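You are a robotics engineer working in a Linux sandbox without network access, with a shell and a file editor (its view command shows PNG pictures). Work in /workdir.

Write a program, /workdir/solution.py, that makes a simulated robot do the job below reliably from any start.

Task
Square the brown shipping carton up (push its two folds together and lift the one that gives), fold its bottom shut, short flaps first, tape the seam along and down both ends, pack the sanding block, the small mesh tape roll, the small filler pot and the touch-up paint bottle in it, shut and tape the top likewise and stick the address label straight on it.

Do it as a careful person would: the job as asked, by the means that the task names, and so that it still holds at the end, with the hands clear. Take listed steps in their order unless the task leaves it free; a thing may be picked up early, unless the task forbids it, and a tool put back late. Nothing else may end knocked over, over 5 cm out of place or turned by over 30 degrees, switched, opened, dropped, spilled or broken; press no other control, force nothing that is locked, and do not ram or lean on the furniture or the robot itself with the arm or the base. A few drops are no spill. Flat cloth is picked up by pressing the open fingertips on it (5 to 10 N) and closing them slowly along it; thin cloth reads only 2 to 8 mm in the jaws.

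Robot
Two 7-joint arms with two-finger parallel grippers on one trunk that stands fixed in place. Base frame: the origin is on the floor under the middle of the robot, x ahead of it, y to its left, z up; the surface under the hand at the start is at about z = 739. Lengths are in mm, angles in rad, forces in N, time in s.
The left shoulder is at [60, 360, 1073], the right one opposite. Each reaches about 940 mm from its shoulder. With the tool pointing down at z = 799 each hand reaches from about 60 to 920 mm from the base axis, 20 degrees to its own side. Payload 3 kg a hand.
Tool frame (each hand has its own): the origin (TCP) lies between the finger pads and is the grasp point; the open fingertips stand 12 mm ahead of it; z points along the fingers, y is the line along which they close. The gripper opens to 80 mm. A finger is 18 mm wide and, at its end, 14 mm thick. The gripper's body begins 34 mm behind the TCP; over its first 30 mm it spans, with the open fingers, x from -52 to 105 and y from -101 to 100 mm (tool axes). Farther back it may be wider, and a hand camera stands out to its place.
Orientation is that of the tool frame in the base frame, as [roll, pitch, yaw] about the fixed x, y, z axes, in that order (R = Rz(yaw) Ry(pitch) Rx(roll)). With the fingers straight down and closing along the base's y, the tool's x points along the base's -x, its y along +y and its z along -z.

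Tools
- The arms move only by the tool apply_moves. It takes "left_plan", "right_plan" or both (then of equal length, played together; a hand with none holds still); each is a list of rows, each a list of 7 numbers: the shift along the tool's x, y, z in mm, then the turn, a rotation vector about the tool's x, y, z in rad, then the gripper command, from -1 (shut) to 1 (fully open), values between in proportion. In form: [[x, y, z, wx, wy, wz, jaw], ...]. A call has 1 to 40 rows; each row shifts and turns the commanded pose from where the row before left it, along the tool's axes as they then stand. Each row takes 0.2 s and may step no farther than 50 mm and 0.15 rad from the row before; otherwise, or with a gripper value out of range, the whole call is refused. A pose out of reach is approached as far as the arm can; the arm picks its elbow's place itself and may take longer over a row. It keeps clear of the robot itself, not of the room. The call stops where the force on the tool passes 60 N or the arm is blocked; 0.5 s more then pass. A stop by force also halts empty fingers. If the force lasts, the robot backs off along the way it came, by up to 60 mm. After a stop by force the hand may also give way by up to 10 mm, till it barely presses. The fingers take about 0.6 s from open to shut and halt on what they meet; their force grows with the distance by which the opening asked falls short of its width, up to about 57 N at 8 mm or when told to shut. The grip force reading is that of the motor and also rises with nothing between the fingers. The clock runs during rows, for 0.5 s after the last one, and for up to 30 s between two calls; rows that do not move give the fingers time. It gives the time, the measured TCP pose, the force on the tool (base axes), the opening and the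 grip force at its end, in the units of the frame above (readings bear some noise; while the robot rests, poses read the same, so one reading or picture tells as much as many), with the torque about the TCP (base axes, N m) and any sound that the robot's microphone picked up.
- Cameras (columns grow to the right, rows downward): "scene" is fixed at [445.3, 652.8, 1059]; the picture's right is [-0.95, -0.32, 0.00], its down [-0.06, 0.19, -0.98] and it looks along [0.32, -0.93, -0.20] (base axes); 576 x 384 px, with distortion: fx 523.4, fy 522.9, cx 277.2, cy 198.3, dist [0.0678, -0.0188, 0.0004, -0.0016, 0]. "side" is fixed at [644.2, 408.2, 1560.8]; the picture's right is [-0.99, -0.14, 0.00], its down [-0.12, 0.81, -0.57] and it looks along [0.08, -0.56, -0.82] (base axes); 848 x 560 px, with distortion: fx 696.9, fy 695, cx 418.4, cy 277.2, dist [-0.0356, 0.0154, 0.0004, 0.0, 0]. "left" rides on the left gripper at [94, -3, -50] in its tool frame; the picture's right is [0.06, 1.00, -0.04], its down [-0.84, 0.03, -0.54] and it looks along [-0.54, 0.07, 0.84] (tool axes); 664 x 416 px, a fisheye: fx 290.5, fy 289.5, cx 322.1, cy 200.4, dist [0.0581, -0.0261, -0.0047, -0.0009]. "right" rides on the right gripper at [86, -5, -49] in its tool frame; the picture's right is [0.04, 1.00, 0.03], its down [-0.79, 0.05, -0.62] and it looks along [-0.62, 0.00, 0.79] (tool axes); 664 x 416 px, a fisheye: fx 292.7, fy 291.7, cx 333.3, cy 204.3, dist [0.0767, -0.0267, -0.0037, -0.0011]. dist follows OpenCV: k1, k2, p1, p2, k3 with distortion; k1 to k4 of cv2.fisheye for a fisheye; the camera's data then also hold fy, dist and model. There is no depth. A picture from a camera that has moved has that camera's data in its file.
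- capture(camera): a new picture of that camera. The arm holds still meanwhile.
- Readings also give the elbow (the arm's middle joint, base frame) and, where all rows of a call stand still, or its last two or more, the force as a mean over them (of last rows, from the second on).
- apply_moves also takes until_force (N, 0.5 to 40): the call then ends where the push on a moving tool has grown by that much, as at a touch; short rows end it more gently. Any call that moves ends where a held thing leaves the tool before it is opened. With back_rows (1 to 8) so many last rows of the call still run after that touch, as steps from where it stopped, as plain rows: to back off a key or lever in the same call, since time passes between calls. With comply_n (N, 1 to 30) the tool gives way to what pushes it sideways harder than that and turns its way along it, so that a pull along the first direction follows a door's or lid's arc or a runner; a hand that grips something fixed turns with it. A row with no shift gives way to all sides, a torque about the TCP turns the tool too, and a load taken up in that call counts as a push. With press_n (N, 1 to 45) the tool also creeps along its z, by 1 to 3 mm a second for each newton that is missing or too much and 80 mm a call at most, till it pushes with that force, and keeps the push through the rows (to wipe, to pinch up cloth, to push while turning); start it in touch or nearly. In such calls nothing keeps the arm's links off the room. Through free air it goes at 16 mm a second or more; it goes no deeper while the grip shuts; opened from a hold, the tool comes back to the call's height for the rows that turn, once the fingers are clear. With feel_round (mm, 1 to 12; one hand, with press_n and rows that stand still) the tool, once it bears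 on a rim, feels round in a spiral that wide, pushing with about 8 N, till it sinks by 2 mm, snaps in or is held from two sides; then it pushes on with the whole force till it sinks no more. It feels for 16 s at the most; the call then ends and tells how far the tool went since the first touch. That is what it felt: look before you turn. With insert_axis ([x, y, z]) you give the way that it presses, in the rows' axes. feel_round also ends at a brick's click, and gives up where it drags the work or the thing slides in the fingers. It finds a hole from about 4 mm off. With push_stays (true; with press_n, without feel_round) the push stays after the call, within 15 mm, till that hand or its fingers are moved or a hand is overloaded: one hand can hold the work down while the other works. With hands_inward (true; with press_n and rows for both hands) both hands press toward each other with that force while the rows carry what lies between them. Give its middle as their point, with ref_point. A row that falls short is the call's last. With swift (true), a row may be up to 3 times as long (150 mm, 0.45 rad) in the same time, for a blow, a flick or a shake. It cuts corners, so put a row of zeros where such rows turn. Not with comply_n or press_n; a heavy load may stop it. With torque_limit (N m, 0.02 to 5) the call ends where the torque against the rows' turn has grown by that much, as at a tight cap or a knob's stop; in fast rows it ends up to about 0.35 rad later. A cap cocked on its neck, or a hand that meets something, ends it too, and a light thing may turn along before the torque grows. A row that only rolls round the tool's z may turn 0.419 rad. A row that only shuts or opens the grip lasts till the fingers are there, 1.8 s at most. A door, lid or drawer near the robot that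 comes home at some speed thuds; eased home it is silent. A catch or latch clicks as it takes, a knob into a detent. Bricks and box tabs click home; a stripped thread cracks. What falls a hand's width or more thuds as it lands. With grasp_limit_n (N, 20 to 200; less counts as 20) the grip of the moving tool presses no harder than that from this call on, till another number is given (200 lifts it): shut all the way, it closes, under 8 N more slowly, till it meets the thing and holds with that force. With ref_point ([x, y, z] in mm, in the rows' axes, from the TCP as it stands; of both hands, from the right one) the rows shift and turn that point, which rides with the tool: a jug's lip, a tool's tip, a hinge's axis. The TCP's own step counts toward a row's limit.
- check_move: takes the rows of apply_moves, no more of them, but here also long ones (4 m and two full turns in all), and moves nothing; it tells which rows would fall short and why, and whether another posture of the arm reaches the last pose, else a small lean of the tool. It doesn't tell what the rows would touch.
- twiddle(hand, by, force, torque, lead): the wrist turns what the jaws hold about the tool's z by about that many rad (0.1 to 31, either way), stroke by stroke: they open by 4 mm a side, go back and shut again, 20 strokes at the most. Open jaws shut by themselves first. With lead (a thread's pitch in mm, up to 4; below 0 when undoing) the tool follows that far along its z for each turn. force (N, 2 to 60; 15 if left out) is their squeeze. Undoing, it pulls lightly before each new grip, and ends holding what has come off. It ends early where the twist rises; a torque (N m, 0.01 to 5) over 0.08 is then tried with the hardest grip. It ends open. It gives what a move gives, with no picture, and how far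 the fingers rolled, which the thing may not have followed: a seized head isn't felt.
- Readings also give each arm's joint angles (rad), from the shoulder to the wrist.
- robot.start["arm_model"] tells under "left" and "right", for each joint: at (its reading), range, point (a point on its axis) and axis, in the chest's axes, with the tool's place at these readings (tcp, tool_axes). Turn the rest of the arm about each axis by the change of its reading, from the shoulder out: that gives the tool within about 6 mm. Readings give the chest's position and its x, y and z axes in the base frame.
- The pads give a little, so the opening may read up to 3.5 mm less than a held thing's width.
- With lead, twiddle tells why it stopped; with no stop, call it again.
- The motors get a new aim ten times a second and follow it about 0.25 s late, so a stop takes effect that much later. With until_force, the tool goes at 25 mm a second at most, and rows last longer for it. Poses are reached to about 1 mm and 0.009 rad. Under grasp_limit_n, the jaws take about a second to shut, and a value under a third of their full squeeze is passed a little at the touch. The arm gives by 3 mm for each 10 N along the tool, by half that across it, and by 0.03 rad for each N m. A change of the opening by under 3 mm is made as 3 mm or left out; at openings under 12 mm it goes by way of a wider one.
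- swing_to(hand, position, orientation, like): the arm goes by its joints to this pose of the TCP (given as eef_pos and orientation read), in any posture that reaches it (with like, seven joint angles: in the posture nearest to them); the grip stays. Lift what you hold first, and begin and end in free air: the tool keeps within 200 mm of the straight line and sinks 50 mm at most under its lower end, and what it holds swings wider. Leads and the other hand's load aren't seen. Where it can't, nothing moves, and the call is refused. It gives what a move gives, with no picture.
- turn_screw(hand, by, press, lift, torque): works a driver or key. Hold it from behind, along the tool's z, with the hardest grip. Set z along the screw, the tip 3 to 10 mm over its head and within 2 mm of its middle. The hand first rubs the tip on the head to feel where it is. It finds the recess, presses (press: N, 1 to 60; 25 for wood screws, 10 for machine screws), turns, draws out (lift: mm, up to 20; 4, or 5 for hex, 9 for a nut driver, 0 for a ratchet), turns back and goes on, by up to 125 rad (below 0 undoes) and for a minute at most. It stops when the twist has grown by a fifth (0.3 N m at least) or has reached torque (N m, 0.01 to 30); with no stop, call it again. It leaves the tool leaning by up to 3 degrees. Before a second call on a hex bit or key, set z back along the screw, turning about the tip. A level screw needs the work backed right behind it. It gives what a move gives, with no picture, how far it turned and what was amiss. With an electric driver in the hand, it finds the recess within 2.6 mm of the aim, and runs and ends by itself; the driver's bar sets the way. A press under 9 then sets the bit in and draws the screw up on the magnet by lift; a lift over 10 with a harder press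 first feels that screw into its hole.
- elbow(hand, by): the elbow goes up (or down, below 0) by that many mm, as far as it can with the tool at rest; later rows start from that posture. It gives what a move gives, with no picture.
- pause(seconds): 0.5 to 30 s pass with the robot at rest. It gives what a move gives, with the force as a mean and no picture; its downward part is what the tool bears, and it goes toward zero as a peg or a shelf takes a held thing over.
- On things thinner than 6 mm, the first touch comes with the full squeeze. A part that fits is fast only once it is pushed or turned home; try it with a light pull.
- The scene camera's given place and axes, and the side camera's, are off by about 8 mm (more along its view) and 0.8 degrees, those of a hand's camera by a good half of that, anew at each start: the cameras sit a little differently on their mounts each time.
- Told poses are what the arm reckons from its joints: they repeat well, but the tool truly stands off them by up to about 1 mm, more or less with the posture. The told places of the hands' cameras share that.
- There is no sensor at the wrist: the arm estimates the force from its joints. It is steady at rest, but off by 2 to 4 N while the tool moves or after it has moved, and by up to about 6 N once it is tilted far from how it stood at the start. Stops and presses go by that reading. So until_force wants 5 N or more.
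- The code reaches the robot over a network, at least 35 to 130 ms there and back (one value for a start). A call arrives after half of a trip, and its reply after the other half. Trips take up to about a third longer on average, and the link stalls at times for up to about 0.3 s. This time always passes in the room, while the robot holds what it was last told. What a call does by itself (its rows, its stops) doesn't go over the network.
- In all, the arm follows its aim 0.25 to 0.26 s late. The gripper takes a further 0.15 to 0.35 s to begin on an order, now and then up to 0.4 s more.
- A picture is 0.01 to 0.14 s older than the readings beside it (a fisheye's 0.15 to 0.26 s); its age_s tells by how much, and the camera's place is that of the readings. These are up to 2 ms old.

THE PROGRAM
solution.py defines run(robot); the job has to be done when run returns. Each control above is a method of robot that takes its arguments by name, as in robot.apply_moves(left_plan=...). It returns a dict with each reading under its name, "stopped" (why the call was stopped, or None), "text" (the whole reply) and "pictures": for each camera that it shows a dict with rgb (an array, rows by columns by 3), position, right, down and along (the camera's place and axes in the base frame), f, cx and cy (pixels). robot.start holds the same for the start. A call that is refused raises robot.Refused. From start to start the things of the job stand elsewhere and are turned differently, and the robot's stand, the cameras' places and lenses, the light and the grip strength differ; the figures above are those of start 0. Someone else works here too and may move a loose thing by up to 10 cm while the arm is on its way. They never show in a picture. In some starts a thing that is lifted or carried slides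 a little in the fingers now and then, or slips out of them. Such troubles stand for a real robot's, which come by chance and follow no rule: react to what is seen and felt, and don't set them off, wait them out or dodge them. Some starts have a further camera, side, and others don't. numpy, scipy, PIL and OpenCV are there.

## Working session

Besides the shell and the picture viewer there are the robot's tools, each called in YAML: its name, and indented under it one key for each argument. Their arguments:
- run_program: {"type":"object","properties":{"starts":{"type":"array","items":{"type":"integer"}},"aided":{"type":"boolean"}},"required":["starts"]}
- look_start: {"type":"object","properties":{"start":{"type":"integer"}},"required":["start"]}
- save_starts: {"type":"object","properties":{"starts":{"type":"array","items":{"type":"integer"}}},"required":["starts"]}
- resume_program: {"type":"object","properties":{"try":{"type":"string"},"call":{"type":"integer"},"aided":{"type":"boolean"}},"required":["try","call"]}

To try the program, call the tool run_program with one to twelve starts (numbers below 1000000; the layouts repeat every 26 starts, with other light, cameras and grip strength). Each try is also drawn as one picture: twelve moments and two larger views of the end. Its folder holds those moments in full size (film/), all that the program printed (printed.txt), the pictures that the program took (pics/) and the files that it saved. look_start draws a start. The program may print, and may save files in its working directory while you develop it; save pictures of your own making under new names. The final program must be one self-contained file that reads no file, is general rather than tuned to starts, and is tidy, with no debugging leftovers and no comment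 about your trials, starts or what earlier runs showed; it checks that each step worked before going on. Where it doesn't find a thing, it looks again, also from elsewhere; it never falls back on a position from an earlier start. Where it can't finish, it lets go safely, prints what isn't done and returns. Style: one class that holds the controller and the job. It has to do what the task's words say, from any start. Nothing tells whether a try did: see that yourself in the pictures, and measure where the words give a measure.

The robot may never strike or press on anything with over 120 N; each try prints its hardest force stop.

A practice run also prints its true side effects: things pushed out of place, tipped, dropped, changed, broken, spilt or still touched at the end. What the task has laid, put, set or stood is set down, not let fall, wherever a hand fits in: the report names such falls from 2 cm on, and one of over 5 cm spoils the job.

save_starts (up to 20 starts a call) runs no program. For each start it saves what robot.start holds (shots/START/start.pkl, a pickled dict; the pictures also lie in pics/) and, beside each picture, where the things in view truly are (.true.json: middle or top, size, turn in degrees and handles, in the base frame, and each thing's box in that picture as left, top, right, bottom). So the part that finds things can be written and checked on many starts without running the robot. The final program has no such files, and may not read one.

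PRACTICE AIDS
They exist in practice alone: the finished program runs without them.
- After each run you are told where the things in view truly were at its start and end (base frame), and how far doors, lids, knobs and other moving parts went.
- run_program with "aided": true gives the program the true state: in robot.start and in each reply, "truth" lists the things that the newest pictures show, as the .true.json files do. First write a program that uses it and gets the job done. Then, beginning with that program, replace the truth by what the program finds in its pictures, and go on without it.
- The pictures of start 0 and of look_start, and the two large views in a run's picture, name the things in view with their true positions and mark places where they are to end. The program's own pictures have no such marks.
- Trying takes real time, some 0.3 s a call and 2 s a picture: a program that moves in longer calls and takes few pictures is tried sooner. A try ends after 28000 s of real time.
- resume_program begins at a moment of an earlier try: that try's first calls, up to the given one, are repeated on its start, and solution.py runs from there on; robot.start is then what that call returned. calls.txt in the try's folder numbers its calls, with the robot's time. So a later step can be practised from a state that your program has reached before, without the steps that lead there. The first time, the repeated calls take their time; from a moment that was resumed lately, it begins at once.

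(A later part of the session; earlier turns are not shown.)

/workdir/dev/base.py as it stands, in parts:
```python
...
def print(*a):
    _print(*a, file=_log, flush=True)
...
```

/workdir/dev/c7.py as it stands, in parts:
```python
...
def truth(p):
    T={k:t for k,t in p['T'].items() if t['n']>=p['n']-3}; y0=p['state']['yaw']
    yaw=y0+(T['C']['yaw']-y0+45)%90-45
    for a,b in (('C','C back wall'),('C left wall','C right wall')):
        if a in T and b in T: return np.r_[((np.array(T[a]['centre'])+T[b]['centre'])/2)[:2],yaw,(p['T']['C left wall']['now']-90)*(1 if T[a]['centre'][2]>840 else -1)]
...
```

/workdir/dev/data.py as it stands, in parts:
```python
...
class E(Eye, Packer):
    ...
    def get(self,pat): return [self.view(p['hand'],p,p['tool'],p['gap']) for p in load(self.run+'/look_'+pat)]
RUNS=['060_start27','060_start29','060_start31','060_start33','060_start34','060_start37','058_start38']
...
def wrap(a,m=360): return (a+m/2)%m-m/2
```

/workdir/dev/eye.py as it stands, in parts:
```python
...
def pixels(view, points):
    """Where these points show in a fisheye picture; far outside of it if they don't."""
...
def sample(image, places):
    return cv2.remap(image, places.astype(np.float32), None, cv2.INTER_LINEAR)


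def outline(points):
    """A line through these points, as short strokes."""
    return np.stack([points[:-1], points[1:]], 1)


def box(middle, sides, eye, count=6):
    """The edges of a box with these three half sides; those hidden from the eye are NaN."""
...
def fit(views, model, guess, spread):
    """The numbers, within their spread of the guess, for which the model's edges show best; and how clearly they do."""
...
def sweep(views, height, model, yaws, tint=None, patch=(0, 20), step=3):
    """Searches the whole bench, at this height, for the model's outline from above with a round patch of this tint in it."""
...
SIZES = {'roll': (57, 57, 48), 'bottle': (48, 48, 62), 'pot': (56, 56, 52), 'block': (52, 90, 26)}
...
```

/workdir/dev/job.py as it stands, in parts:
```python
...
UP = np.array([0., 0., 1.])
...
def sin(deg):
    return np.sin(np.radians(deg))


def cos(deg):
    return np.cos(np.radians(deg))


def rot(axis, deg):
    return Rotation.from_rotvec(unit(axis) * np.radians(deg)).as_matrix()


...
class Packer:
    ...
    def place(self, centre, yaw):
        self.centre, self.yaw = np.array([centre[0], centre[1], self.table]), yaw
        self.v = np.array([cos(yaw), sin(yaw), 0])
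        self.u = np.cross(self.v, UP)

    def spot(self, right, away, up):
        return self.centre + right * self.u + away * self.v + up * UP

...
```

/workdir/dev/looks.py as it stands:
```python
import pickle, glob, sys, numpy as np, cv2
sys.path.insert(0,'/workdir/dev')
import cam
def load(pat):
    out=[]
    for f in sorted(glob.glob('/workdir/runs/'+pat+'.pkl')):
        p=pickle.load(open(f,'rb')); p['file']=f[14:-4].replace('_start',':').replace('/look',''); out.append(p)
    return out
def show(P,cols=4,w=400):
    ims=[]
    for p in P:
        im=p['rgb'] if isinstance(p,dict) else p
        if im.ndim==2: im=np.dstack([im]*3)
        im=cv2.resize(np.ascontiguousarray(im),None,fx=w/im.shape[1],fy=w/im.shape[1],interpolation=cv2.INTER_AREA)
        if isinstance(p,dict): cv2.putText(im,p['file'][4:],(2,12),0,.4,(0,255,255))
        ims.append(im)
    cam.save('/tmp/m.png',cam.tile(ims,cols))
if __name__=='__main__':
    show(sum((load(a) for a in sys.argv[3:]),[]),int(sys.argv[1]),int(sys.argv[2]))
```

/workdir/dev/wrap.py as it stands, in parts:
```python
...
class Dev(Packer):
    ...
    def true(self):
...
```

resume_program:
  try: "060_start37"
  call: 74
  aided: true

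```text
start 37: the program ran to its end; ended at 355 s after 113 calls; force stops 0; side effects: none; picture: runs/062_start37/film.png
truly, at the start (base frame, mm): brown shipping carton middle [745.0, -183.0, 748.0], turned -131.0 degrees; sanding block middle [701.0, 80.0, 764.0], turned 71.0 degrees; brown shipping carton inside top [711.0, -154.0, 835.0], turned -131.0 degrees; small mesh tape roll middle [849.0, 84.0, 775.0], turned 29.0 degrees; small filler pot middle [739.0, 137.0, 778.0], turned -75.0 degrees; touch-up paint bottle middle [822.0, 8.0, 785.0], turned 43.0 degrees; address label middle [867.0, -390.0, 821.0], turned -104.0 degrees; brown shipping carton back bottom flap middle [563.0, -250.0, 758.0], turned to 0.0 degrees (shut 90.0, open 0.0); brown shipping carton right bottom flap middle [542.0, -279.0, 751.0], turned to -0.0 degrees (shut 90.0, open 0.0); brown shipping carton back wall middle [633.0, -311.0, 758.0], turned to 178.0 degrees (shut 90.0, open 0.0); touch-up goods board middle [777.0, 78.0, 752.0], turned -122.0 degrees; brown shipping carton front bottom flap middle [674.0, -121.0, 748.0], turned to 0.0 degrees (shut 90.0, open 0.0); brown shipping carton back top flap middle [704.0, -373.0, 758.0], turned to 0.0 degrees (shut 90.0, open 0.0); brown shipping carton left bottom flap middle [700.0, -97.0, 755.0], turned to 0.0 degrees (shut 90.0, open 0.0); brown shipping carton left wall middle [768.0, -157.0, 755.0], turned to 2.0 degrees (shut 90.0, open 0.0)
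truly, at the end (base frame, mm): brown shipping carton middle [656.0, -50.0, 883.0], turned 171.0 degrees; sanding block middle [701.0, 80.0, 764.0], turned 71.0 degrees; small mesh tape roll middle [849.0, 84.0, 775.0], turned 29.0 degrees; small filler pot middle [739.0, 137.0, 778.0], turned -75.0 degrees; touch-up paint bottle middle [822.0, 8.0, 785.0], turned 43.0 degrees; address label middle [867.0, -390.0, 821.0], turned -104.0 degrees; brown shipping carton front bottom flap middle [650.0, -83.0, 960.0], turned to 51.6 degrees (shut 90.0, open 0.0); red tape gun middle [636.0, -584.0, 775.0], turned -32.0 degrees; brown shipping carton left bottom flap middle [717.0, -146.0, 930.0], turned to 88.9 degrees (shut 90.0, open 0.0); brown shipping carton back bottom flap middle [627.0, -190.0, 964.0], turned to 44.3 degrees (shut 90.0, open 0.0); brown shipping carton left wall middle [759.0, -154.0, 883.0], turned to 87.7 degrees (shut 90.0, open 0.0); brown shipping carton right wall middle [518.0, -115.0, 883.0], turned to 87.7 degrees (shut 90.0, open 0.0); brown shipping carton front top flap middle [656.0, -50.0, 789.0], turned to 0.9 degrees (shut 90.0, open 0.0); brown shipping carton back wall middle [622.0, -220.0, 883.0], turned to 92.3 degrees (shut 90.0, open 0.0); brown shipping carton left top flap middle [759.0, -154.0, 793.0], turned to 0.1 degrees (shut 90.0, open 0.0); brown shipping carton right top flap middle [519.0, -115.0, 793.0], turned to 0.9 degrees (shut 90.0, open 0.0)
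truly, parts that move: brown shipping carton back bottom flap turns from 90 (shut) to 0 (open) degrees: 0 at the start, 0 to 44.3 on the way, 44.3 at the end; brown shipping carton right bottom flap turns from 90 (shut) to 0 (open) degrees: -0 at the start, -0 to 88.7 on the way, 88.7 at the end; brown shipping carton back wall turns from 90 (shut) to 0 (open) degrees: 178 at the start, 92.3 to 178 on the way, 92.3 at the end; brown shipping carton front bottom flap turns from 90 (shut) to 0 (open) degrees: 0 at the start, 0 to 51.6 on the way, 51.6 at the end; brown shipping carton back top flap turns from 90 (shut) to 0 (open) degrees: 0 at the start, 0 to 1.6 on the way, 1.6 at the end; brown shipping carton left bottom flap turns from 90 (shut) to 0 (open) degrees: 0 at the start, 0 to 88.9 on the way, 88.9 at the end; brown shipping carton left wall turns from 90 (shut) to 0 (open) degrees: 2 at the start, 2 to 87.7 on the way, 87.7 at the end; brown shipping carton right wall turns from 90 (shut) to 0 (open) degrees: 87.7 at the start, 87.7 to 87.7 on the way, 87.7 at the end
slow  -33  0  0  -34,17,0  -33,17,0  -34,18,0  -33,18,0
base  -30  0  0  -29,18,1  -29,17,0  -30,17,1
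base  -37  0  0  -37,18,1  -36,17,1  -34,18,13
base  -33  -5  0  -33,18,-4  -32,18,-5  -32,17,6
base  -33  4  0  -33,18,5  -33,18,4  -28,17,18
base  -34  0  15  -34,17,10  -34,18,10  -33,17,12
rollfirst  -33  0  0  -33,18,1  -33,17,1  -31,18,12  -31,18,13
pitchfirst  -33  0  0  -31,17,1  -31,18,1  -32,17,1  -32,18,1
low  -33  0  0  -33,17,2  -33,18,1  -33,18,1  -32,18,1
```

```bash
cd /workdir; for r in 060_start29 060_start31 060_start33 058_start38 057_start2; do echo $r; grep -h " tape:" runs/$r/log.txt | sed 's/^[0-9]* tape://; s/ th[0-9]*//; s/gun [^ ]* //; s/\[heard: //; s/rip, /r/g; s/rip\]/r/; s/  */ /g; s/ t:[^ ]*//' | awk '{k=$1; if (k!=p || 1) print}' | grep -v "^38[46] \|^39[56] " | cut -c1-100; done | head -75
```

```text
060_start29
380 L 2,1,9 R 0,4,-3 | c=1,0,136 y0 roller 0,151,141 
383 L 2,3,8 R -1,4,4 | c=1,0,136 y1 roller 0,82,201 rr
385 L 2,0,-1 R 0,5,3 | c=0,0,136 y1 roller 0,-67,200 rrr
387 L 1,-1,14 R -1,4,3 | c=1,0,136 y1 roller 0,-67,200 
389 L 2,1,14 R 0,-4,-2 | c=1,2,136 y1 roller 0,-132,140 rr
391 L 2,2,14 R 1,-3,-1 | c=1,2,136 y1 roller 0,-134,142 snap]
394 L 1,2,13 R 1,4,-3 | c=1,2,136 y1 roller 0,-160,146 
380 L 0,3,11 R 1,4,-3 | c=2,0,52 y0 roller 0,152,59 
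383 L -1,2,12 R 0,3,-3 | c=2,0,52 y0 roller 0,82,116 r
385 L 2,0,-2 R -1,5,1 | w=-85,-3,52 y0 roller -1,-66,116 rrr
387 L -1,-3,15 R 0,4,-1 | w=-85,-3,52 y0 roller -1,-67,116 
389 L 2,0,15 R -1,-3,-2 | w=-85,-2,52 y0 roller -2,-132,58 rr
391 L 1,0,15 R 1,-4,-2 | w=-85,-2,52 y0 roller -1,-134,59 snap]
394 L 2,1,14 R 0,3,-4 | w=-85,-2,52 y0 roller -2,-158,64 
060_start31
380 L 1,1,12 R 1,3,-2 | c=1,0,136 y0 roller 2,151,141 
383 L 1,1,12 R 2,4,6 | c=1,0,136 y0 roller 2,82,200 rr
385 L 0,1,1 R 2,2,4 | c=1,0,136 y0 roller 1,-67,199 rrr
387 L -1,-1,16 R 2,2,3 | c=1,0,136 y0 roller 1,-67,199 
389 L 0,0,15 R 1,-4,-1 | c=2,0,136 y0 roller 0,-131,140 rr
391 L -1,-1,16 R 0,-3,-3 | c=2,0,136 y0 roller 1,-134,142 snap]
394 L -1,-1,15 R 1,2,-2 | c=2,0,136 y0 roller 0,-159,146 
060_start33
380 L 2,0,11 R 4,2,-3 | c=-3,0,136 y0 roller 2,151,141 
383 L 1,-2,11 R 3,5,3 | c=-2,-1,136 y1 roller -1,82,200 r
385 L 2,1,0 R 3,2,2 | c=-3,-1,136 y1 roller 1,-66,200 rrr
387 L -1,-2,17 R 3,2,3 | c=-3,-1,136 y1 roller 1,-66,200 
389 L 1,7,14 R 1,-3,-2 | c=-5,4,136 y2 roller -2,-132,140 rr
391 L 1,6,14 R 3,-5,-6 | c=-4,4,136 y2 roller 0,-133,140 snap]
394 L 0,3,14 R 3,2,-3 | c=-4,3,136 y2 roller 0,-159,145 
058_start38
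379 L 0,0,11 R 1,0,-5 | c=0,-1,136 y0 roller 0,150,141 
382 L -1,-1,10 R 1,2,4 | c=0,-2,136 y0 roller -1,82,201 r
383 L -1,1,1 R 0,1,4 | c=-1,-2,136 y0 roller -1,82,202 
385 L 0,0,1 R 1,1,3 | c=-1,-2,136 y0 roller 0,-67,201 
388 L -2,6,13 R 0,-7,-3 | c=-3,3,136 y3 roller 0,-133,139 rrr
390 L -2,5,14 R 1,-8,-3 | c=-3,3,136 y3 roller 1,-134,141 snap]
393 L -2,1,15 R -1,1,-5 | c=-3,3,136 y3 roller 1,-161,146 
394 L -1,1,2 R 0,0,-4 | c=-3,2,136 y3 roller 251,0,286 
379 L -1,-2,11 R 1,0,-4 | c=2,0,52 y0 roller 0,152,59 
382 L -2,-2,10 R 0,2,2 | c=2,0,52 y0 roller 0,82,116 rr
383 L -2,-1,1 R -1,-1,4 | c=2,0,52 y0 roller 0,82,116 
385 L -2,0,0 R 1,1,0 | c=2,0,52 y0 roller 1,-67,115 
388 L -2,3,13 R 0,-6,-4 | w=-85,-1,52 y0 roller 0,-132,56 pot -36,-1,28 t0 bottle 34,28,36 t6 roll 3
390 L -2,3,13 R 1,-8,-6 | w=-85,-1,52 y0 roller 0,-134,58 snap]
393 L -2,3,13 R 1,2,-5 | w=-85,-1,52 y0 roller 0,-158,64 
394 L -1,-1,2 R 0,1,-4 | c=1,2,52 y1 roller 250,2,202 
057_start2
353 L 1,-1,13 R -1,3,-2 | c=0,0,136 y1 roller 1,150,142 
356 L 0,-1,12 R -2,3,4 | c=1,0,136 y1 roller 1,79,198 rr
357 L 0,-2,1 R -2,2,6 | c=1,0,136 y1 roller 1,80,198 
358 L -2,-2,2 R 0,2,4 | c=0,0,136 y1 roller -1,-69,198 rrr
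359 L 0,-1,0 R -1,2,2 | c=0,0,136 y1 roller -1,-68,198 
360 L -1,-5,16 R -1,2,2 | c=1,0,136 y1 roller 0,-69,198 
362 L 2,4,13 R -2,-5,0 | c=-1,4,136 y2 roller -1,-131,141 rr
364 L 2,2,14 R 0,-3,-3 | c=-1,3,136 y2 roller 0,-132,142 snap]
367 L 1,1,14 R -1,3,-4 | c=-1,2,136 y2 roller 0,-159,146 
368 L -2,-1,2 R -2,2,-4 | c=0,1,136 y2 roller 250,-1,286 
353 L 1,-1,13 R -1,2,-2 | c=0,0,52 y0 roller 1,151,58 
356 L -1,-2,14 R -1,4,-4 | c=0,0,52 y0 roller 1,80,114 r
357 L 0,-1,1 R -1,4,-3 | c=0,0,52 y0 roller 0,81,114 r
358 L 1,0,2 R 0,2,4 | c=1,0,52 y0 roller 1,-67,114 rrr
359 L 0,-1,2 R 0,1,5 | c=1,0,52 y0 roller 0,-68,114 
360 L -2,-4,16 R 0,1,4 | c=0,0,52 y0 roller 0,-68,114 
362 L 0,1,15 R -2,-4,1 | c=-1,3,52 y0 roller 0,-131,57 pot 31,25,30 t5 bottle 36,-53,38 t0 roll -32,
364 L 1,1,14 R 0,-3,-3 | c=-1,2,52 y0 roller 0,-133,59 snap]
367 L 1,0,14 R -3,2,-1 | c=-1,2,52 y0 roller 1,-160,62 
368 L 1,-1,2 R 0,3,-5 | c=0,1,52 y0 roller 250,0,204 
```

```bash
cd /workdir/dev && cat > c9.py <<'E'
from data import *
exec(open('c7.py').read().split('ims=[]')[0].split('partial\n')[1])
ims=[]
for r in ('060_start29','060_start31','060_start33','058_start38'):
    e=E(r)
    for pat,rim in (('*turn_over_left',188),('*pack_left',103),('*label_left',105)):
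        V=e.get(pat)
        if not V: ims.append(np.zeros((230,200,3),np.uint8)); continue
        v=V[0]; t=truth(v.picture); e.place(t,t[2])
        a,h=np.meshgrid(np.arange(-100,100),np.arange(220,-10,-1))
        im=sample(v.picture['rgb'],pixels(v,e.spot(a[...,None],-124,h[...,None]))).copy()
        for z in ([rim-k for k in (0,20,40,60)] if rim!=103 else [])+([0,20,40,60] if rim<150 else []): im[220-z,130:140]=(0,255,255)
        ims.append(im)
show(ims,6,250)
E
python3 c9.py
```

```text
(no output)
```

View /tmp/m.png

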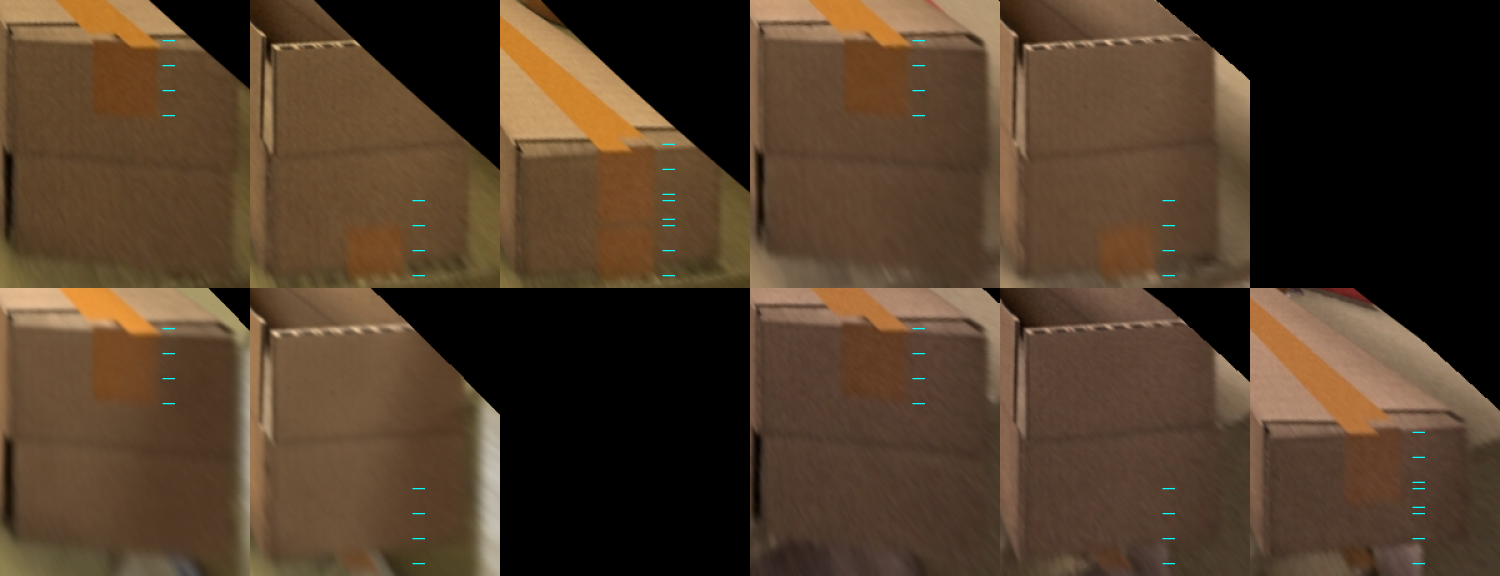

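```bash
cd /workdir
python3 - <<'E'
import json,glob,numpy as np
for s in range(13):
    T={}
    for f in glob.glob('/workdir/shots/%d/pics/*.true.json'%s):
        d=json.load(open(f)); d=d if isinstance(d,list) else d.get('things',d)
        for t in d: T[t['name']]=t
    C=T['brown shipping carton']; y=np.radians(C['yaw']); u=np.array([np.cos(y),np.sin(y)]); v=np.array([-u[1],u[0]]); c=np.array(C['centre'][:2])+85*u
    b=T['touch-up goods board']; g=T.get('red tape gun',{}); f=T.get('label feeder',{}); L=T.get('address label',{})
    print(s,b['size'],((np.array(b['centre'][:2])-c)@np.array([u,v]).T).round(),(b['yaw']-C['yaw']+45)%90-45,'gun',g.get('centre'),g.get('yaw'),'label',L.get('centre'),L.get('yaw'),L.get('size'))
E
tail -12 runs/060_start27/log.txt | cut -c1-150
```

```text
0 [190.0, 277.0, 12.0] [-328.  -53.] 16.0 gun [660.0, -570.0, 767.0] -57.0 label [844.0, -407.0, 814.0] -101.0 [76.0, 114.0, 0.0]
1 [181.0, 305.0, 13.0] [-364.   74.] 7.0 gun None None label [820.0, -469.0, 809.0] -102.0 [76.0, 114.0, 0.0]
17 square:215 L -1,1,-2 R -1,2,0 | c=0,0,6 y0 tilt0 th2   
21 square:217 L 1,1,0 R -1,1,2 | c=0,0,6 y0 tilt0 th2   
22 square:219 L -8,0,0 R 8,2,1 | c=0,1,6 y0 tilt0 th2   
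23 square:219 L -12,1,-3 R 10,1,0 | c=0,1,10 y0 tilt1 th2   
24 square:219 L -11,0,-1 R 11,1,-1 | c=-1,1,33 y0 tilt8 th2   
25 square:219 L -14,0,0 R 12,2,-1 | c=-1,2,34 y0 tilt13 th15   
26 square:219 L -18,0,2 R 16,2,0 | c=-1,1,34 y0 tilt14 th15   
27 square:220 L -5,-1,8 R 3,1,-6 | c=-107,2,122 y0 tilt73 th76   
28 square:221 L -4,-1,7 R 2,0,-2 | c=-73,1,123 y1 tilt89 th89   
== brace t=33
29 brace:231 L -1,0,0 R 0,-1,-2 | c=86,2,38 y1 tilt0 th24   
TROUBLE collapsedTraceback (most recent call last):
  File "<stdin>", line 8, in <module>
KeyError: 'touch-up goods board'
```

```bash
cd /workdir && python3 - <<'E'
import json,glob,numpy as np,os
for s in sorted(map(int,os.listdir('shots'))):
    T={}
    for f in glob.glob('/workdir/shots/%d/pics/*.true.json'%s):
        d=json.load(open(f)); d=d if isinstance(d,list) else d.get('things',d)
        for t in d: T[t['name']]=t
    C=T['brown shipping carton']; y=np.radians(C['yaw']); u=np.array([np.cos(y),np.sin(y)]); v=np.array([-u[1],u[0]]); c=np.array(C['centre'][:2])+85*u
    b=T.get('touch-up goods board'); g=T.get('red tape gun',{}); L=T.get('address label',{}); out=''
    if b:
        a=np.radians(b['yaw']); R=np.array([[np.cos(a),np.sin(a)],[-np.sin(a),np.cos(a)]])
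        out=b['size'],[int(np.linalg.norm(np.maximum(abs(R@(c-205*u+h*v-b['centre'][:2]))-np.array(b['size'][:2])/2,0))) for h in (-50,0,40)]
    print(s,out,'gun',g.get('yaw'),'label',L.get('yaw'),L.get('centre',[0,0,0])[2]-C['foot_top_z'][0])
E
grep -h "square:2[12][0-9]\|brace:" runs/060_start29/log.txt | tail -9 | cut -c1-120; grep -h "tip:\|fold_\|steer:" runs/060_start29/log.txt | sed 's/  */ /g' | cut -c1-90 | head -48
```

```text
0 ([190.0, 277.0, 12.0], [24, 38, 49]) gun -57.0 label -101.0 76.0
1 ([181.0, 305.0, 13.0], [52, 58, 63]) gun None label -102.0 75.0
2  gun None label -107.0 75.0
3  gun None label -109.0 76.0
4  gun None label -90.0 75.0
5 ([202.0, 313.0, 11.0], [20, 37, 51]) gun None label -89.0 75.0
6  gun None label -108.0 75.0
7  gun None label -77.0 75.0
8 ([198.0, 284.0, 12.0], [117, 127, 134]) gun -39.0 label -86.0 75.0
9 ([177.0, 304.0, 11.0], [64, 70, 75]) gun 45.0 label -107.0 75.0
10  gun 13.0 label -90.0 76.0
11 ([180.0, 283.0, 11.0], [21, 29, 45]) gun None label -104.0 75.0
12  gun None label -92.0 75.0
26 square:219 L -14,1,1 R 13,-1,-2 | c=-1,0,34 y0 tilt12 th11   
27 square:220 L -1,1,7 R 3,2,-5 | c=-107,0,122 y-1 tilt73 th76   
28 square:221 L 1,1,8 R -1,3,0 | c=-73,0,124 y-1 tilt89 th89   
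29 brace:231 L 0,0,10 R 0,4,1 | c=0,0,124 y-1 tilt89 th89   
30 brace:232 L 0,0,9 R 1,0,18 | c=0,0,124 y-1 tilt89 th89   
31 brace:234 L -1,0,-1 R 0,0,19 | c=0,0,124 y-1 tilt89 th89   
32 brace:235 L 0,-7,0 R 0,5,18 | c=0,3,124 y6 th90 b:91,0,0,0   
33 brace:236 L 2,0,0 R 0,1,19 | c=0,2,124 y-4 th90 b:45,0,0,0   
34 brace:237 L 1,2,-1 R 0,4,1 | c=-13,3,123 y-2 tilt84 th84 b:45,0,-3,0   
37 steer:273 L 0,-1,1 R 1,0,1 | c=-13,3,123 y-2 tilt84 th84 
38 steer:274 L 0,-1,1 R 1,-1,1 | c=-9,0,124 y0 tilt84 th84 gripr 3/47 
39 steer:276 L 0,1,1 R -1,0,3 | c=-16,-1,128 y4 tilt86 th84 gripr 3/47 
40 steer:277 L -1,0,-1 R -1,-1,0 | c=-20,-2,122 y3 tilt83 th83 
41 steer:278 L -1,0,1 R 1,-1,-2 | c=-20,-2,122 y3 tilt83 th83 
44 tip:247 L 4,1,-2 R 0,4,1 | c=-3,-4,122 y3 tilt83 th83 
45 tip:248 L -12,-1,4 R 15,3,4 | c=1,-2,124 y2 th90 
46 tip:249 L -11,2,-2 R 15,3,-2 | c=1,-2,146 y-22 th90 
47 tip:251 L -9,4,-1 R 14,3,1 | c=0,2,161 y0 tilt92 th91 
48 tip:252 L 4,2,-1 R 0,5,1 | c=4,-3,136 y4 th84 
49 tip:253 L 4,0,-2 R 1,4,3 | c=4,-3,136 y4 th84 
55 fold_short:311 L 1,0,0 R 0,1,2 | c=0,0,136 y0 th84 
56 fold_short:312 L 1,1,-1 R 0,0,10 | c=-7,1,136 y-4 th88 b:93,0,-1,1 
59 fold_short:314 L 2,0,-3 R 0,-3,7 | c=0,0,136 y0 th88 
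60 fold_short:315 L -1,-5,10 R 1,1,8 | c=-1,1,136 y-1 th88 b:95,87,-1,0 
61 fold_short:316 L 0,-2,4 R 0,1,0 | c=-1,2,136 y-1 th88 b:56,90,-1,0 
62 fold_short:317 L 0,0,3 R 0,1,1 | c=0,2,136 y-1 th88 
63 fold_short:322 L 2,1,1 R 0,1,4 | c=0,2,136 y-1 th88 b:92,93,-1,0 
64 fold_short:323 L 0,-1,0 R 0,1,4 | c=0,2,136 y-1 th88 
67 fold_long:333 L 4,1,-1 R -1,0,4 | c=-1,-1,136 y0 th88 
68 fold_long:334 L -2,0,9 R 3,1,3 | c=3,0,136 y0 th88 b:92,92,90,0 t:0,0,0,4 
69 fold_long:335 L 4,1,11 R 0,3,1 | c=4,0,136 y0 th88 
70 fold_long:336 L -1,-1,12 R 5,4,7 | c=2,-1,136 y0 th88 b:90,91,90,90 
71 fold_long:337 L 3,0,-2 R 1,4,0 | c=2,-1,136 y-1 th88 b:89,89,52,44 
117 tip:247 L 4,1,0 R 0,3,2 | c=0,0,136 y0 th88 
118 tip:248 L -11,-1,2 R 13,3,3 | c=0,1,136 y0 th88 
119 tip:249 L -12,5,-1 R 13,4,0 | c=0,1,160 y0 th88 
120 tip:251 L -7,1,-1 R 13,4,1 | c=0,44,148 y-15 th88 
121 tip:252 L 4,0,0 R -1,3,2 | c=2,43,124 y-1 tilt92 th88 
122 tip:253 L 4,4,0 R 1,5,1 | c=2,43,124 y-1 tilt92 th88 
126 tip:247 L 4,2,-2 R 0,5,1 | c=2,43,124 y-1 tilt92 th88 
127 tip:248 L -8,-1,2 R 14,4,4 | c=-1,45,124 y-2 tilt92 th88 t:0,0,7,4 
128 tip:249 L -10,0,-4 R 12,4,2 | c=0,45,146 y12 tilt91 th88 
129 tip:251 L -4,-1,0 R 11,6,0 | c=0,2,74 y-1 tilt88 th88 
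130 tip:252 L 4,3,0 R 0,3,1 | c=0,-1,52 y-1 th88 t:0,0,1,2 
131 tip:253 L 4,2,-3 R 0,5,0 | c=0,-1,52 y-1 th88 
209 fold_short:319 L 1,1,-2 R 0,2,-1 | c=0,0,52 y0 th88 
210 fold_short:320 L -1,-4,-1 R 2,6,-1 | c=0,-1,52 y0 th88 t:42,39,1,0 
211 fold_short:321 L -2,-5,6 R 2,4,0 | c=0,-1,52 y0 th88 t:91,39,0,0 
212 fold_short:322 L -2,-4,4 R 0,-1,2 | c=0,-1,52 y0 th88 t:91,90,0,0 
213 fold_short:323 L 0,0,0 R 1,-1,5 | c=0,-1,52 y0 th88 
216 fold_long:333 L 2,2,0 R 2,-2,5 | c=0,0,52 y0 th88 
217 fold_long:334 L -6,-3,12 R 2,0,3 | c=0,0,52 y0 th88 t:90,90,90,0 
218 fold_long:335 L -6,-4,14 R 0,4,0 | c=0,0,52 y0 th88 
219 fold_long:336 L -6,-4,13 R 1,3,5 | c=0,0,52 y0 th88 t:90,90,90,89 
220 fold_long:337 L 3,5,0 R 0,4,0 | c=0,0,52 y0 th88 t:89,89,52,43 
```

```bash
cd /workdir/dev && python3 - <<'E'
import pickle
s=pickle.load(open('/workdir/shots/3/start.pkl','rb')); print(s['arm_model']['left']['point'][:2],s['arm_model']['left']['axis'][:2],s['chest position'])
E
cat dry.py | head -110
```

```text
[[60.0, 360.0, 0.0], [60.0, 360.0, 0.0]] [[0.0, 0.0, -1.0], [0.155, 0.9879, 0.0]] [-0.1, 0.2, 1072.8]
"""dry.py FIRST LAST starts...: kinematic dry run; prints reach misses, arm clearance, joint margins"""
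import sys; sys.path.insert(0,'/workdir/dev')
import numpy as np, pickle, importlib
import kin, body, cam
import job
from job import *
RAD=np.array([60,60,48,55,50,48,34,20,10])
GUN={1:(560,-600,60),2:(704,-545,-19),3:(700,-400,0),4:(800,-500,25),5:(700,-470,20),6:(700,-500,0),7:(790,-480,70),11:(650,-580,-35),12:(780,-340,-10)}
EDGE = {0: (515, -8), 1: (490, -9), 2: (535, -3), 3: (550, -5), 4: (540, 0), 5: (540, -5), 6: (520, -5), 7: (580, 5), 8: (505, -5), 9: (510, -8), 10: (540, -3), 11: (548, -5), 12: (545, 0)}
class Dry(Packer):
    def __init__(self,s):
        S=pickle.load(open(f'/workdir/shots/{s}/start.pkl','rb'))
        self.T=cam.truth(s); self.s=s
        self.q={h:np.array(S[h+'_joint angles']) for h in HANDS}
        self.aim={h:kin.ARM[h].fk(self.q[h])[0] for h in HANDS}; self.home=dict(self.aim); self.model=S['arm_model']
        self.jaw={h:80 for h in HANDS}; self.now={'text':'rip snap'}; self.out={}; self.quiet=True
    def at(self,h): return self.aim[h]
    shoulder = {'left': np.array([60, 360, 1073.]), 'right': np.array([60, -360, 1073.])}
    unsure={'left':0,'right':0}
    def force(self,h): return np.zeros(3)
    def gap(self,h): return 55
    def note(self,k,val,worse):
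        f=sys._getframe(2)
        while f.f_code.co_name in ('both','<lambda>','go','call','swing','move','rest'): f=f.f_back
        key=('%s:%d'%(f.f_code.co_name,f.f_lineno),k)
        self.out[key]=worse(self.out.get(key,val),val)
    def call(self,name,**a):
        if self.quiet: return {'stopped':None}
        if name=='swing_to':
            h=a['hand']; T=pose(np.array(a['position']),Rotation.from_euler('xyz',a['orientation']).as_matrix())
            self.q[h],e,_=kin.ARM[h].follow([T],np.array(a['like']))[0]
            if e>4: self.note(h[0]+'swing',e,max)
        if name=='apply_moves':
            plans={h:a[h+'_plan'] for h in HANDS if h+'_plan' in a}
            if not hasattr(self,'cur'): self.cur=dict(self.aim)
            for i in range(len(list(plans.values())[0])):
                for h,p in plans.items():
                    r=p[i]; self.cur[h]=self.cur[h]@pose(np.array(r[:3]),Rotation.from_rotvec(r[3:6]).as_matrix())
                    q,e=kin.ARM[h].ik(self.cur[h],self.q[h],8)
                    if e>3: q,e=kin.ARM[h].ik(self.cur[h],q,20)
                    self.q[h]=q
                    if e>4: self.note(h[0]+'MISS',e,max)
                    if q[3]<.75: self.note(h[0]+'q4',100*q[3],min)
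                    if q[5]<(-.45 if self.step=='label' else -.1): self.note(h[0]+'q6',100*q[5],min)
                D=body.dists(self.q['left'],self.q['right'],self.jaw)-RAD[:,None]-RAD[None]
                box=self.box()
                if box:
                    c,half,top,skew=box
                    for h in HANDS:
                        for k,P in list(enumerate(body.parts(h,self.q[h])))[2:5]:
                            p=(P-c)@np.array([self.u,self.v,UP]).T; p[:,0]+=skew*np.minimum(p[:,2],top)
                            e=np.linalg.norm(np.maximum(abs(p)-[*half,top],0),axis=1).min()-RAD[k]
                            if e<(-8 if self.step=='pack' else 12): self.note(h[0]+body.NAMES[k]+'-BOX',e,min)
                if D.min()<15: k=D.argmin(); self.note(body.NAMES[k//9]+'-'+body.NAMES[k%9],D.min(),min)
        return {'stopped':None}
    def go(self,*a,**k):
        self.cur=dict(self.aim); self.at=lambda h:self.want.get(h,self.aim[h])
        P=dict(zip(HANDS,a)); P.update({h:k[h] for h in HANDS if h in k})
        self.want={h:(p[-1] if isinstance(p,list) else p) for h,p in P.items() if p is not None}
        self.last=self.aim['right'][:3,3]; r=Packer.go(self,*a,**k); self.now.update({h+'_joint angles':self.q[h] for h in HANDS}); return r
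    def box(self):
        if self.step=='square':
            R,L=(self.cur[h]@np.r_[t,1] for h,t in (('right',(-9,0,12)),('left',(8,40,12))))
            top=L[2]-self.table+4
            if top<80: return
            a=(R[:3]-self.centre)@self.u if top<232 else 14
            return self.spot(a-85,0,0),(89,136),top,((R-L)[:3]@self.u-170)/top
        if self.step in ('brace','steer'): return self.spot(0,0,0),(89,136),248,0
        if self.step in ('pack','short_top','long_top'): return self.centre,(89,124),190,0
        if self.step in ('short_bottom','long_bottom'): return self.centre,(89,124),271,0
    def find_label(self):
        L = self.T['address label']
        return np.array(L['centre']) + .5 * UP, np.array([cos(L['yaw'] + 90), sin(L['yaw'] + 90), 0])
    def slide(self,a,b,h):
        Packer.slide(self,a,b,h); h<50 and self.place(self.spot(a,b,0),self.yaw); self.out[('slide','%d,%d'%(a,b))]=h
    def survey(self):
        C=self.T['C']; self.table=C['foot_top_z'][0]+.5
        self.place(C['centre'],C['yaw']+90); self.place(self.spot(85,0,0),self.yaw)
        x, a = EDGE[self.s]; self.look_round()
        self.edge, self.inward = np.array([x, -150, 0]), np.array([cos(a), sin(a), 0])
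        self.find_goods()
        self.gun = self.find_gun()

    def find_goods(self):
        self.goods = {}
        for n, k in (('block', 'sanding block'), ('roll', 'small mesh tape roll'), ('pot', 'small filler pot'), ('bottle', 'touch-up paint bottle')):
            t = self.T[k]
            self.goods[n] = Thing(place=np.array([*t['centre'][:2], t['foot_top_z'][1]]), width=t['size'][0], length=t['size'][n == 'block'], height=t['size'][2], yaw=t['yaw'])
    def find_blank(self): pass

    def locate(self,*a,**k): pass
    def look(self,*a): return []
    def find_gun(self):
        g=self.T.get('red tape gun') or {'centre':[*GUN[self.s][:2],self.table+29],'yaw':GUN[self.s][2]}
        return np.array(g['centre'],float),np.array([cos(g['yaw']),sin(g['yaw']),0])
def one(s):
    d=Dry(s); S=d.STEPS
    for k,n in enumerate(S[:S.index(sys.argv[2])+1]):
        if n==sys.argv[1]:
            d.quiet=False
            for h in HANDS: d.q[h]=kin.ARM[h].follow([d.aim[h]],d.q[h],10)[0][0]
        d.step=n; getattr(d,n)()
    by={}
    for (l,k),v in d.out.items(): by.setdefault(l,[]).append('%s %d'%(k,v))
    return '%2d %s '%(s,(*d.site[:2].round().tolist(),d.hook))+'; '.join(l+' '+','.join(v) for l,v in by.items())
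if __name__=='__main__':
    from multiprocessing import Pool
    print('\n'.join(Pool(2).map(one,[int(a) for a in sys.argv[3:]] or range(13))))
```

```bash
cd /workdir/dev && cat > c10.py <<'E'
from data import *
from functools import partial
exec(open('c7.py').read().split('ims=[]')[0].split('partial\n')[1])
N={'roll':'small mesh tape roll','bottle':'touch-up paint bottle','pot':'small filler pot','block':'sanding block'}
rng=np.random.default_rng(0)
def conf(name,V,m,tr,sp):
    b,q=fit(V,m,tr+np.r_[2,-2,np.zeros(len(tr)-2)],sp); w=[]
    for a in range(0,360,45):
        d=rng.uniform(20,80); w.append(fit(V,m,tr+np.r_[d*cos(a),d*sin(a),np.zeros(len(tr)-2)],sp)[1])
    return '%s %s q%.2f/%.2f'%(name,(b-tr)[:4 if 'label' in name else 3],q,max(w))
for r in RUNS:
    e=E(r); V=e.get('*survey*'); T=V[-1].picture['T']; out=[]; tab=e.table
    t=T['C']; tr=np.r_[(t['centre']+rot(UP,t['yaw'])@[85,0,0])[:2],t['yaw']+90]
    for d in (-12,12):
        e.table=tab+d; g,s=sweep(V,e.table+11,e.blank_edges,np.arange(-60,61,2)); b,q=fit(V,e.blank_edges,g+[0],[14,14,3,16]); out.append('%s %.2f %.2f'%(b-np.r_[tr,-d],s,q))
    e.table=tab
    def tray(n,eye):
        x,y,yaw,a,b=(*n,0,0)[:5]; return box(np.array([x,y,tab+6]),(rot(UP,yaw)*[95+a,147+b,6]).T,eye)
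    t=T['touch-up goods board']; g,s=sweep(V[::2],tab+10,tray,np.arange(0,180,3)); b,q=fit(V,tray,g+[0,0],[14,14,3,14,16]); d=b-np.r_[t['centre'][:2],t['yaw'],t['size'][0]/2-95,t['size'][1]/2-147]; d[2]=wrap(d[2],180)
    out.append('tray %s %.2f %.2f'%(d,s,q))
    def line(n,eye): return outline(np.linspace([0,-450,0],[0,450,0],25)@rot(UP,-n[2])+[n[0],n[1],tab])
    g,s=sweep(V,tab,line,np.arange(-20,20.1,.5)); b,q=fit(V,line,g,[8,1,1]); out.append('edge %d %.1f %.2f %.2f'%(b[0]+(b[1]+150)*np.tan(np.radians(b[2])),b[2],s,q))
    print(r,*out); out=[]
    V=e.get('*square*'); t=V[0].picture['T']['C']; out.append(conf('blank',V,e.blank_edges,np.r_[(t['centre']+rot(UP,t['yaw'])@[85,0,0])[:2],t['yaw']+90],[6,6,1.5]))
    G=e.get('*fetch_gun*')
    if G:
        t=G[1].picture['T']['red tape gun']; out.append(conf('gun',G[1:2],e.lying_gun,np.r_[(t['centre']+rot(UP,t['yaw'])@[37,10,0])[:2],t['yaw']],[6,6,3]))
        e.rim,e.flaps=186,(1,1,1,1); tr=truth(G[3].picture); b,q=fit(G[3:],e.carton_edges,tr+[8,-12,4,0],[30,30,10,1.5]); out.append('carton %s %.2f'%(b-tr,q))
    for v,(n,k) in zip([v for v in e.get('*pack_left') if v.picture['tag']=='pick'],N.items()):
        t=v.picture['T'][k]; out.append(conf(n,[v],partial(e.good_edges,n),np.r_[t['centre'][:2],t['yaw'],t['size'][0]-SIZES[n][0],t['foot_top_z'][1]-e.table-6-SIZES[n][2],t['size'][1]-SIZES[n][1]],[6,6,4,3,3,3]))
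    Lb=e.get('*label_right')
    for i,v in enumerate(Lb):
        t=v.picture['T']['address label']
        if i in (1,len(Lb)-3,len(Lb)-1): out.append(conf('label%d'%i,[v],e.label_edges,np.r_[t['centre'][:2],t['yaw']+90,t['centre'][2]-tab-75],[6,6,4,4]))
    print('    ',*out)
E
OMP_NUM_THREADS=1 python3 c10.py | sed 's/  */ /g'
```

```text
060_start27 [-0.7 0.3 0. 0.9] 0.27 1.07 [-0.1 0.4 0.1 0.6] 0.33 1.15 tray [-8.1 -0.6 0.1 0.7 -7.3] 0.41 0.68 edge 488 -11.5 0.47 0.94
 blank [-0.2 0. -0. ] q0.84/0.34
060_start29 [-1.3 0.6 -0.1 0.2] 0.31 1.20 [-1. 1. -0.1 0.2] 0.35 1.21 tray [-8.4 -3. 0. -0.6 -7.7] 0.43 0.82 edge 513 -8.5 0.62 1.16
 blank [ 0.3 1. -0.3] q0.70/0.27 gun [-0.5 3. 0.1] q0.44/0.18 carton [ 0.8 3.1 0.6 -0.4] 0.73 roll [ 0.4 1.2 -0.5] q1.18/0.25 bottle [-0.3 0.2 -1.1] q0.80/0.19 pot [0.4 0.1 1.3] q1.08/0.15 block [1.8 0.9 0.4] q1.01/0.29 label1 [-3.4 3.1 0. 1.3] q1.56/0.82 label3 [-2.8 -1.5 0.1 -0.6] q1.34/0.50 label5 [-2.6 1.9 -0.1 1.8] q1.47/0.68
060_start31 [-0.9 0.4 -0.4 -0.5] 0.26 1.19 [-1.1 0.7 -0.3 0.1] 0.28 1.22 tray [-4.9 -5.6 -0.1 -3.7 -4.3] 0.48 0.85 edge 513 -6.0 0.54 1.38
 blank [-0.8 -0.3 -0.4] q0.62/0.13 gun [ 0.7 1.5 -0.4] q0.60/0.13 carton [-0.7 2. 0. -0. ] 0.66 roll [-0.4 0.4 -1.6] q1.18/0.32 bottle [ 0. -0.2 0.2] q1.07/0.27 pot [-0.2 0. -0.1] q1.15/0.32 block [ 0.6 -0.9 0.1] q0.94/0.11
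060_start33 [-1.1 1.7 -0.3 2. ] 0.31 1.24 [-1.8 2. -0.2 1.6] 0.39 1.19 tray [-5.2 -3.6 0.3 -2.6 -5.9] 0.47 0.72 edge 558 5.0 0.62 1.16
 blank [-0. 1. -0.6] q0.74/0.27 gun [-1.9 3.5 -0.1] q0.62/0.13 carton [ 0.6 -0.5 -0.4 0.5] 0.73 roll [ 0.5 1.1 -1.1] q1.09/0.18
060_start34 [ 0.2 0.9 -0.3 0.7] 0.31 1.28 [ 0.1 0.9 -0.1 0.8] 0.37 1.25 tray [ 1.8 -1. 0.4 -0. 1.4] 0.42 0.75 edge 496 -7.7 0.55 1.35
 blank [ 1.9 -1. -0.5] q0.95/0.36 gun [-1. 0.6 -0.2] q0.53/0.09 carton [ 0.7 3.1 -0.4 -0.4] 0.45
060_start37 [ 0. 1.9 -0.2 -0.6] 0.33 1.33 [ 0.2 1.8 -0. -0.8] 0.33 1.32 tray [-5.9 -0.3 -0. -3.1 -4.7] 0.34 0.75 edge 534 -12.5 0.46 1.40
 blank [ 0.5 1.5 -0.2] q0.71/0.22 gun [-0.9 3.8 0.3] q0.54/0.16 carton [ 0.8 3.5 -0.2 0.7] 0.82
058_start38 [-0. 0.4 -0. 3. ] 0.28 1.10 [-0.2 -0.1 0.1 2. ] 0.34 0.99 tray [-0.8 -3.2 -0.2 -2.8 -1.2] 0.26 0.80 edge 546 -1.9 0.55 1.03
 blank [ 4.2 -2. -0.1] q0.64/0.26 gun [3. 2.4 0.5] q0.71/0.20 carton [-1.3 0.8 0.3 -0.2] 0.85 roll [ 0.9 -1.5 1.1] q1.02/0.25 bottle [ 0.9 -2.1 1.6] q0.83/0.20 pot [ 1.2 -2. -2.1] q0.97/0.19 block [ 0.3 -1.3 -0.6] q1.09/0.24 label1 [-2.6 -0.1 0.1 4.4] q1.84/1.07 label3 [-2.4 -0.6 0.7 3.2] q1.62/0.96 label5 [-0.4 0.2 0.2 3.4] q1.63/0.93
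```

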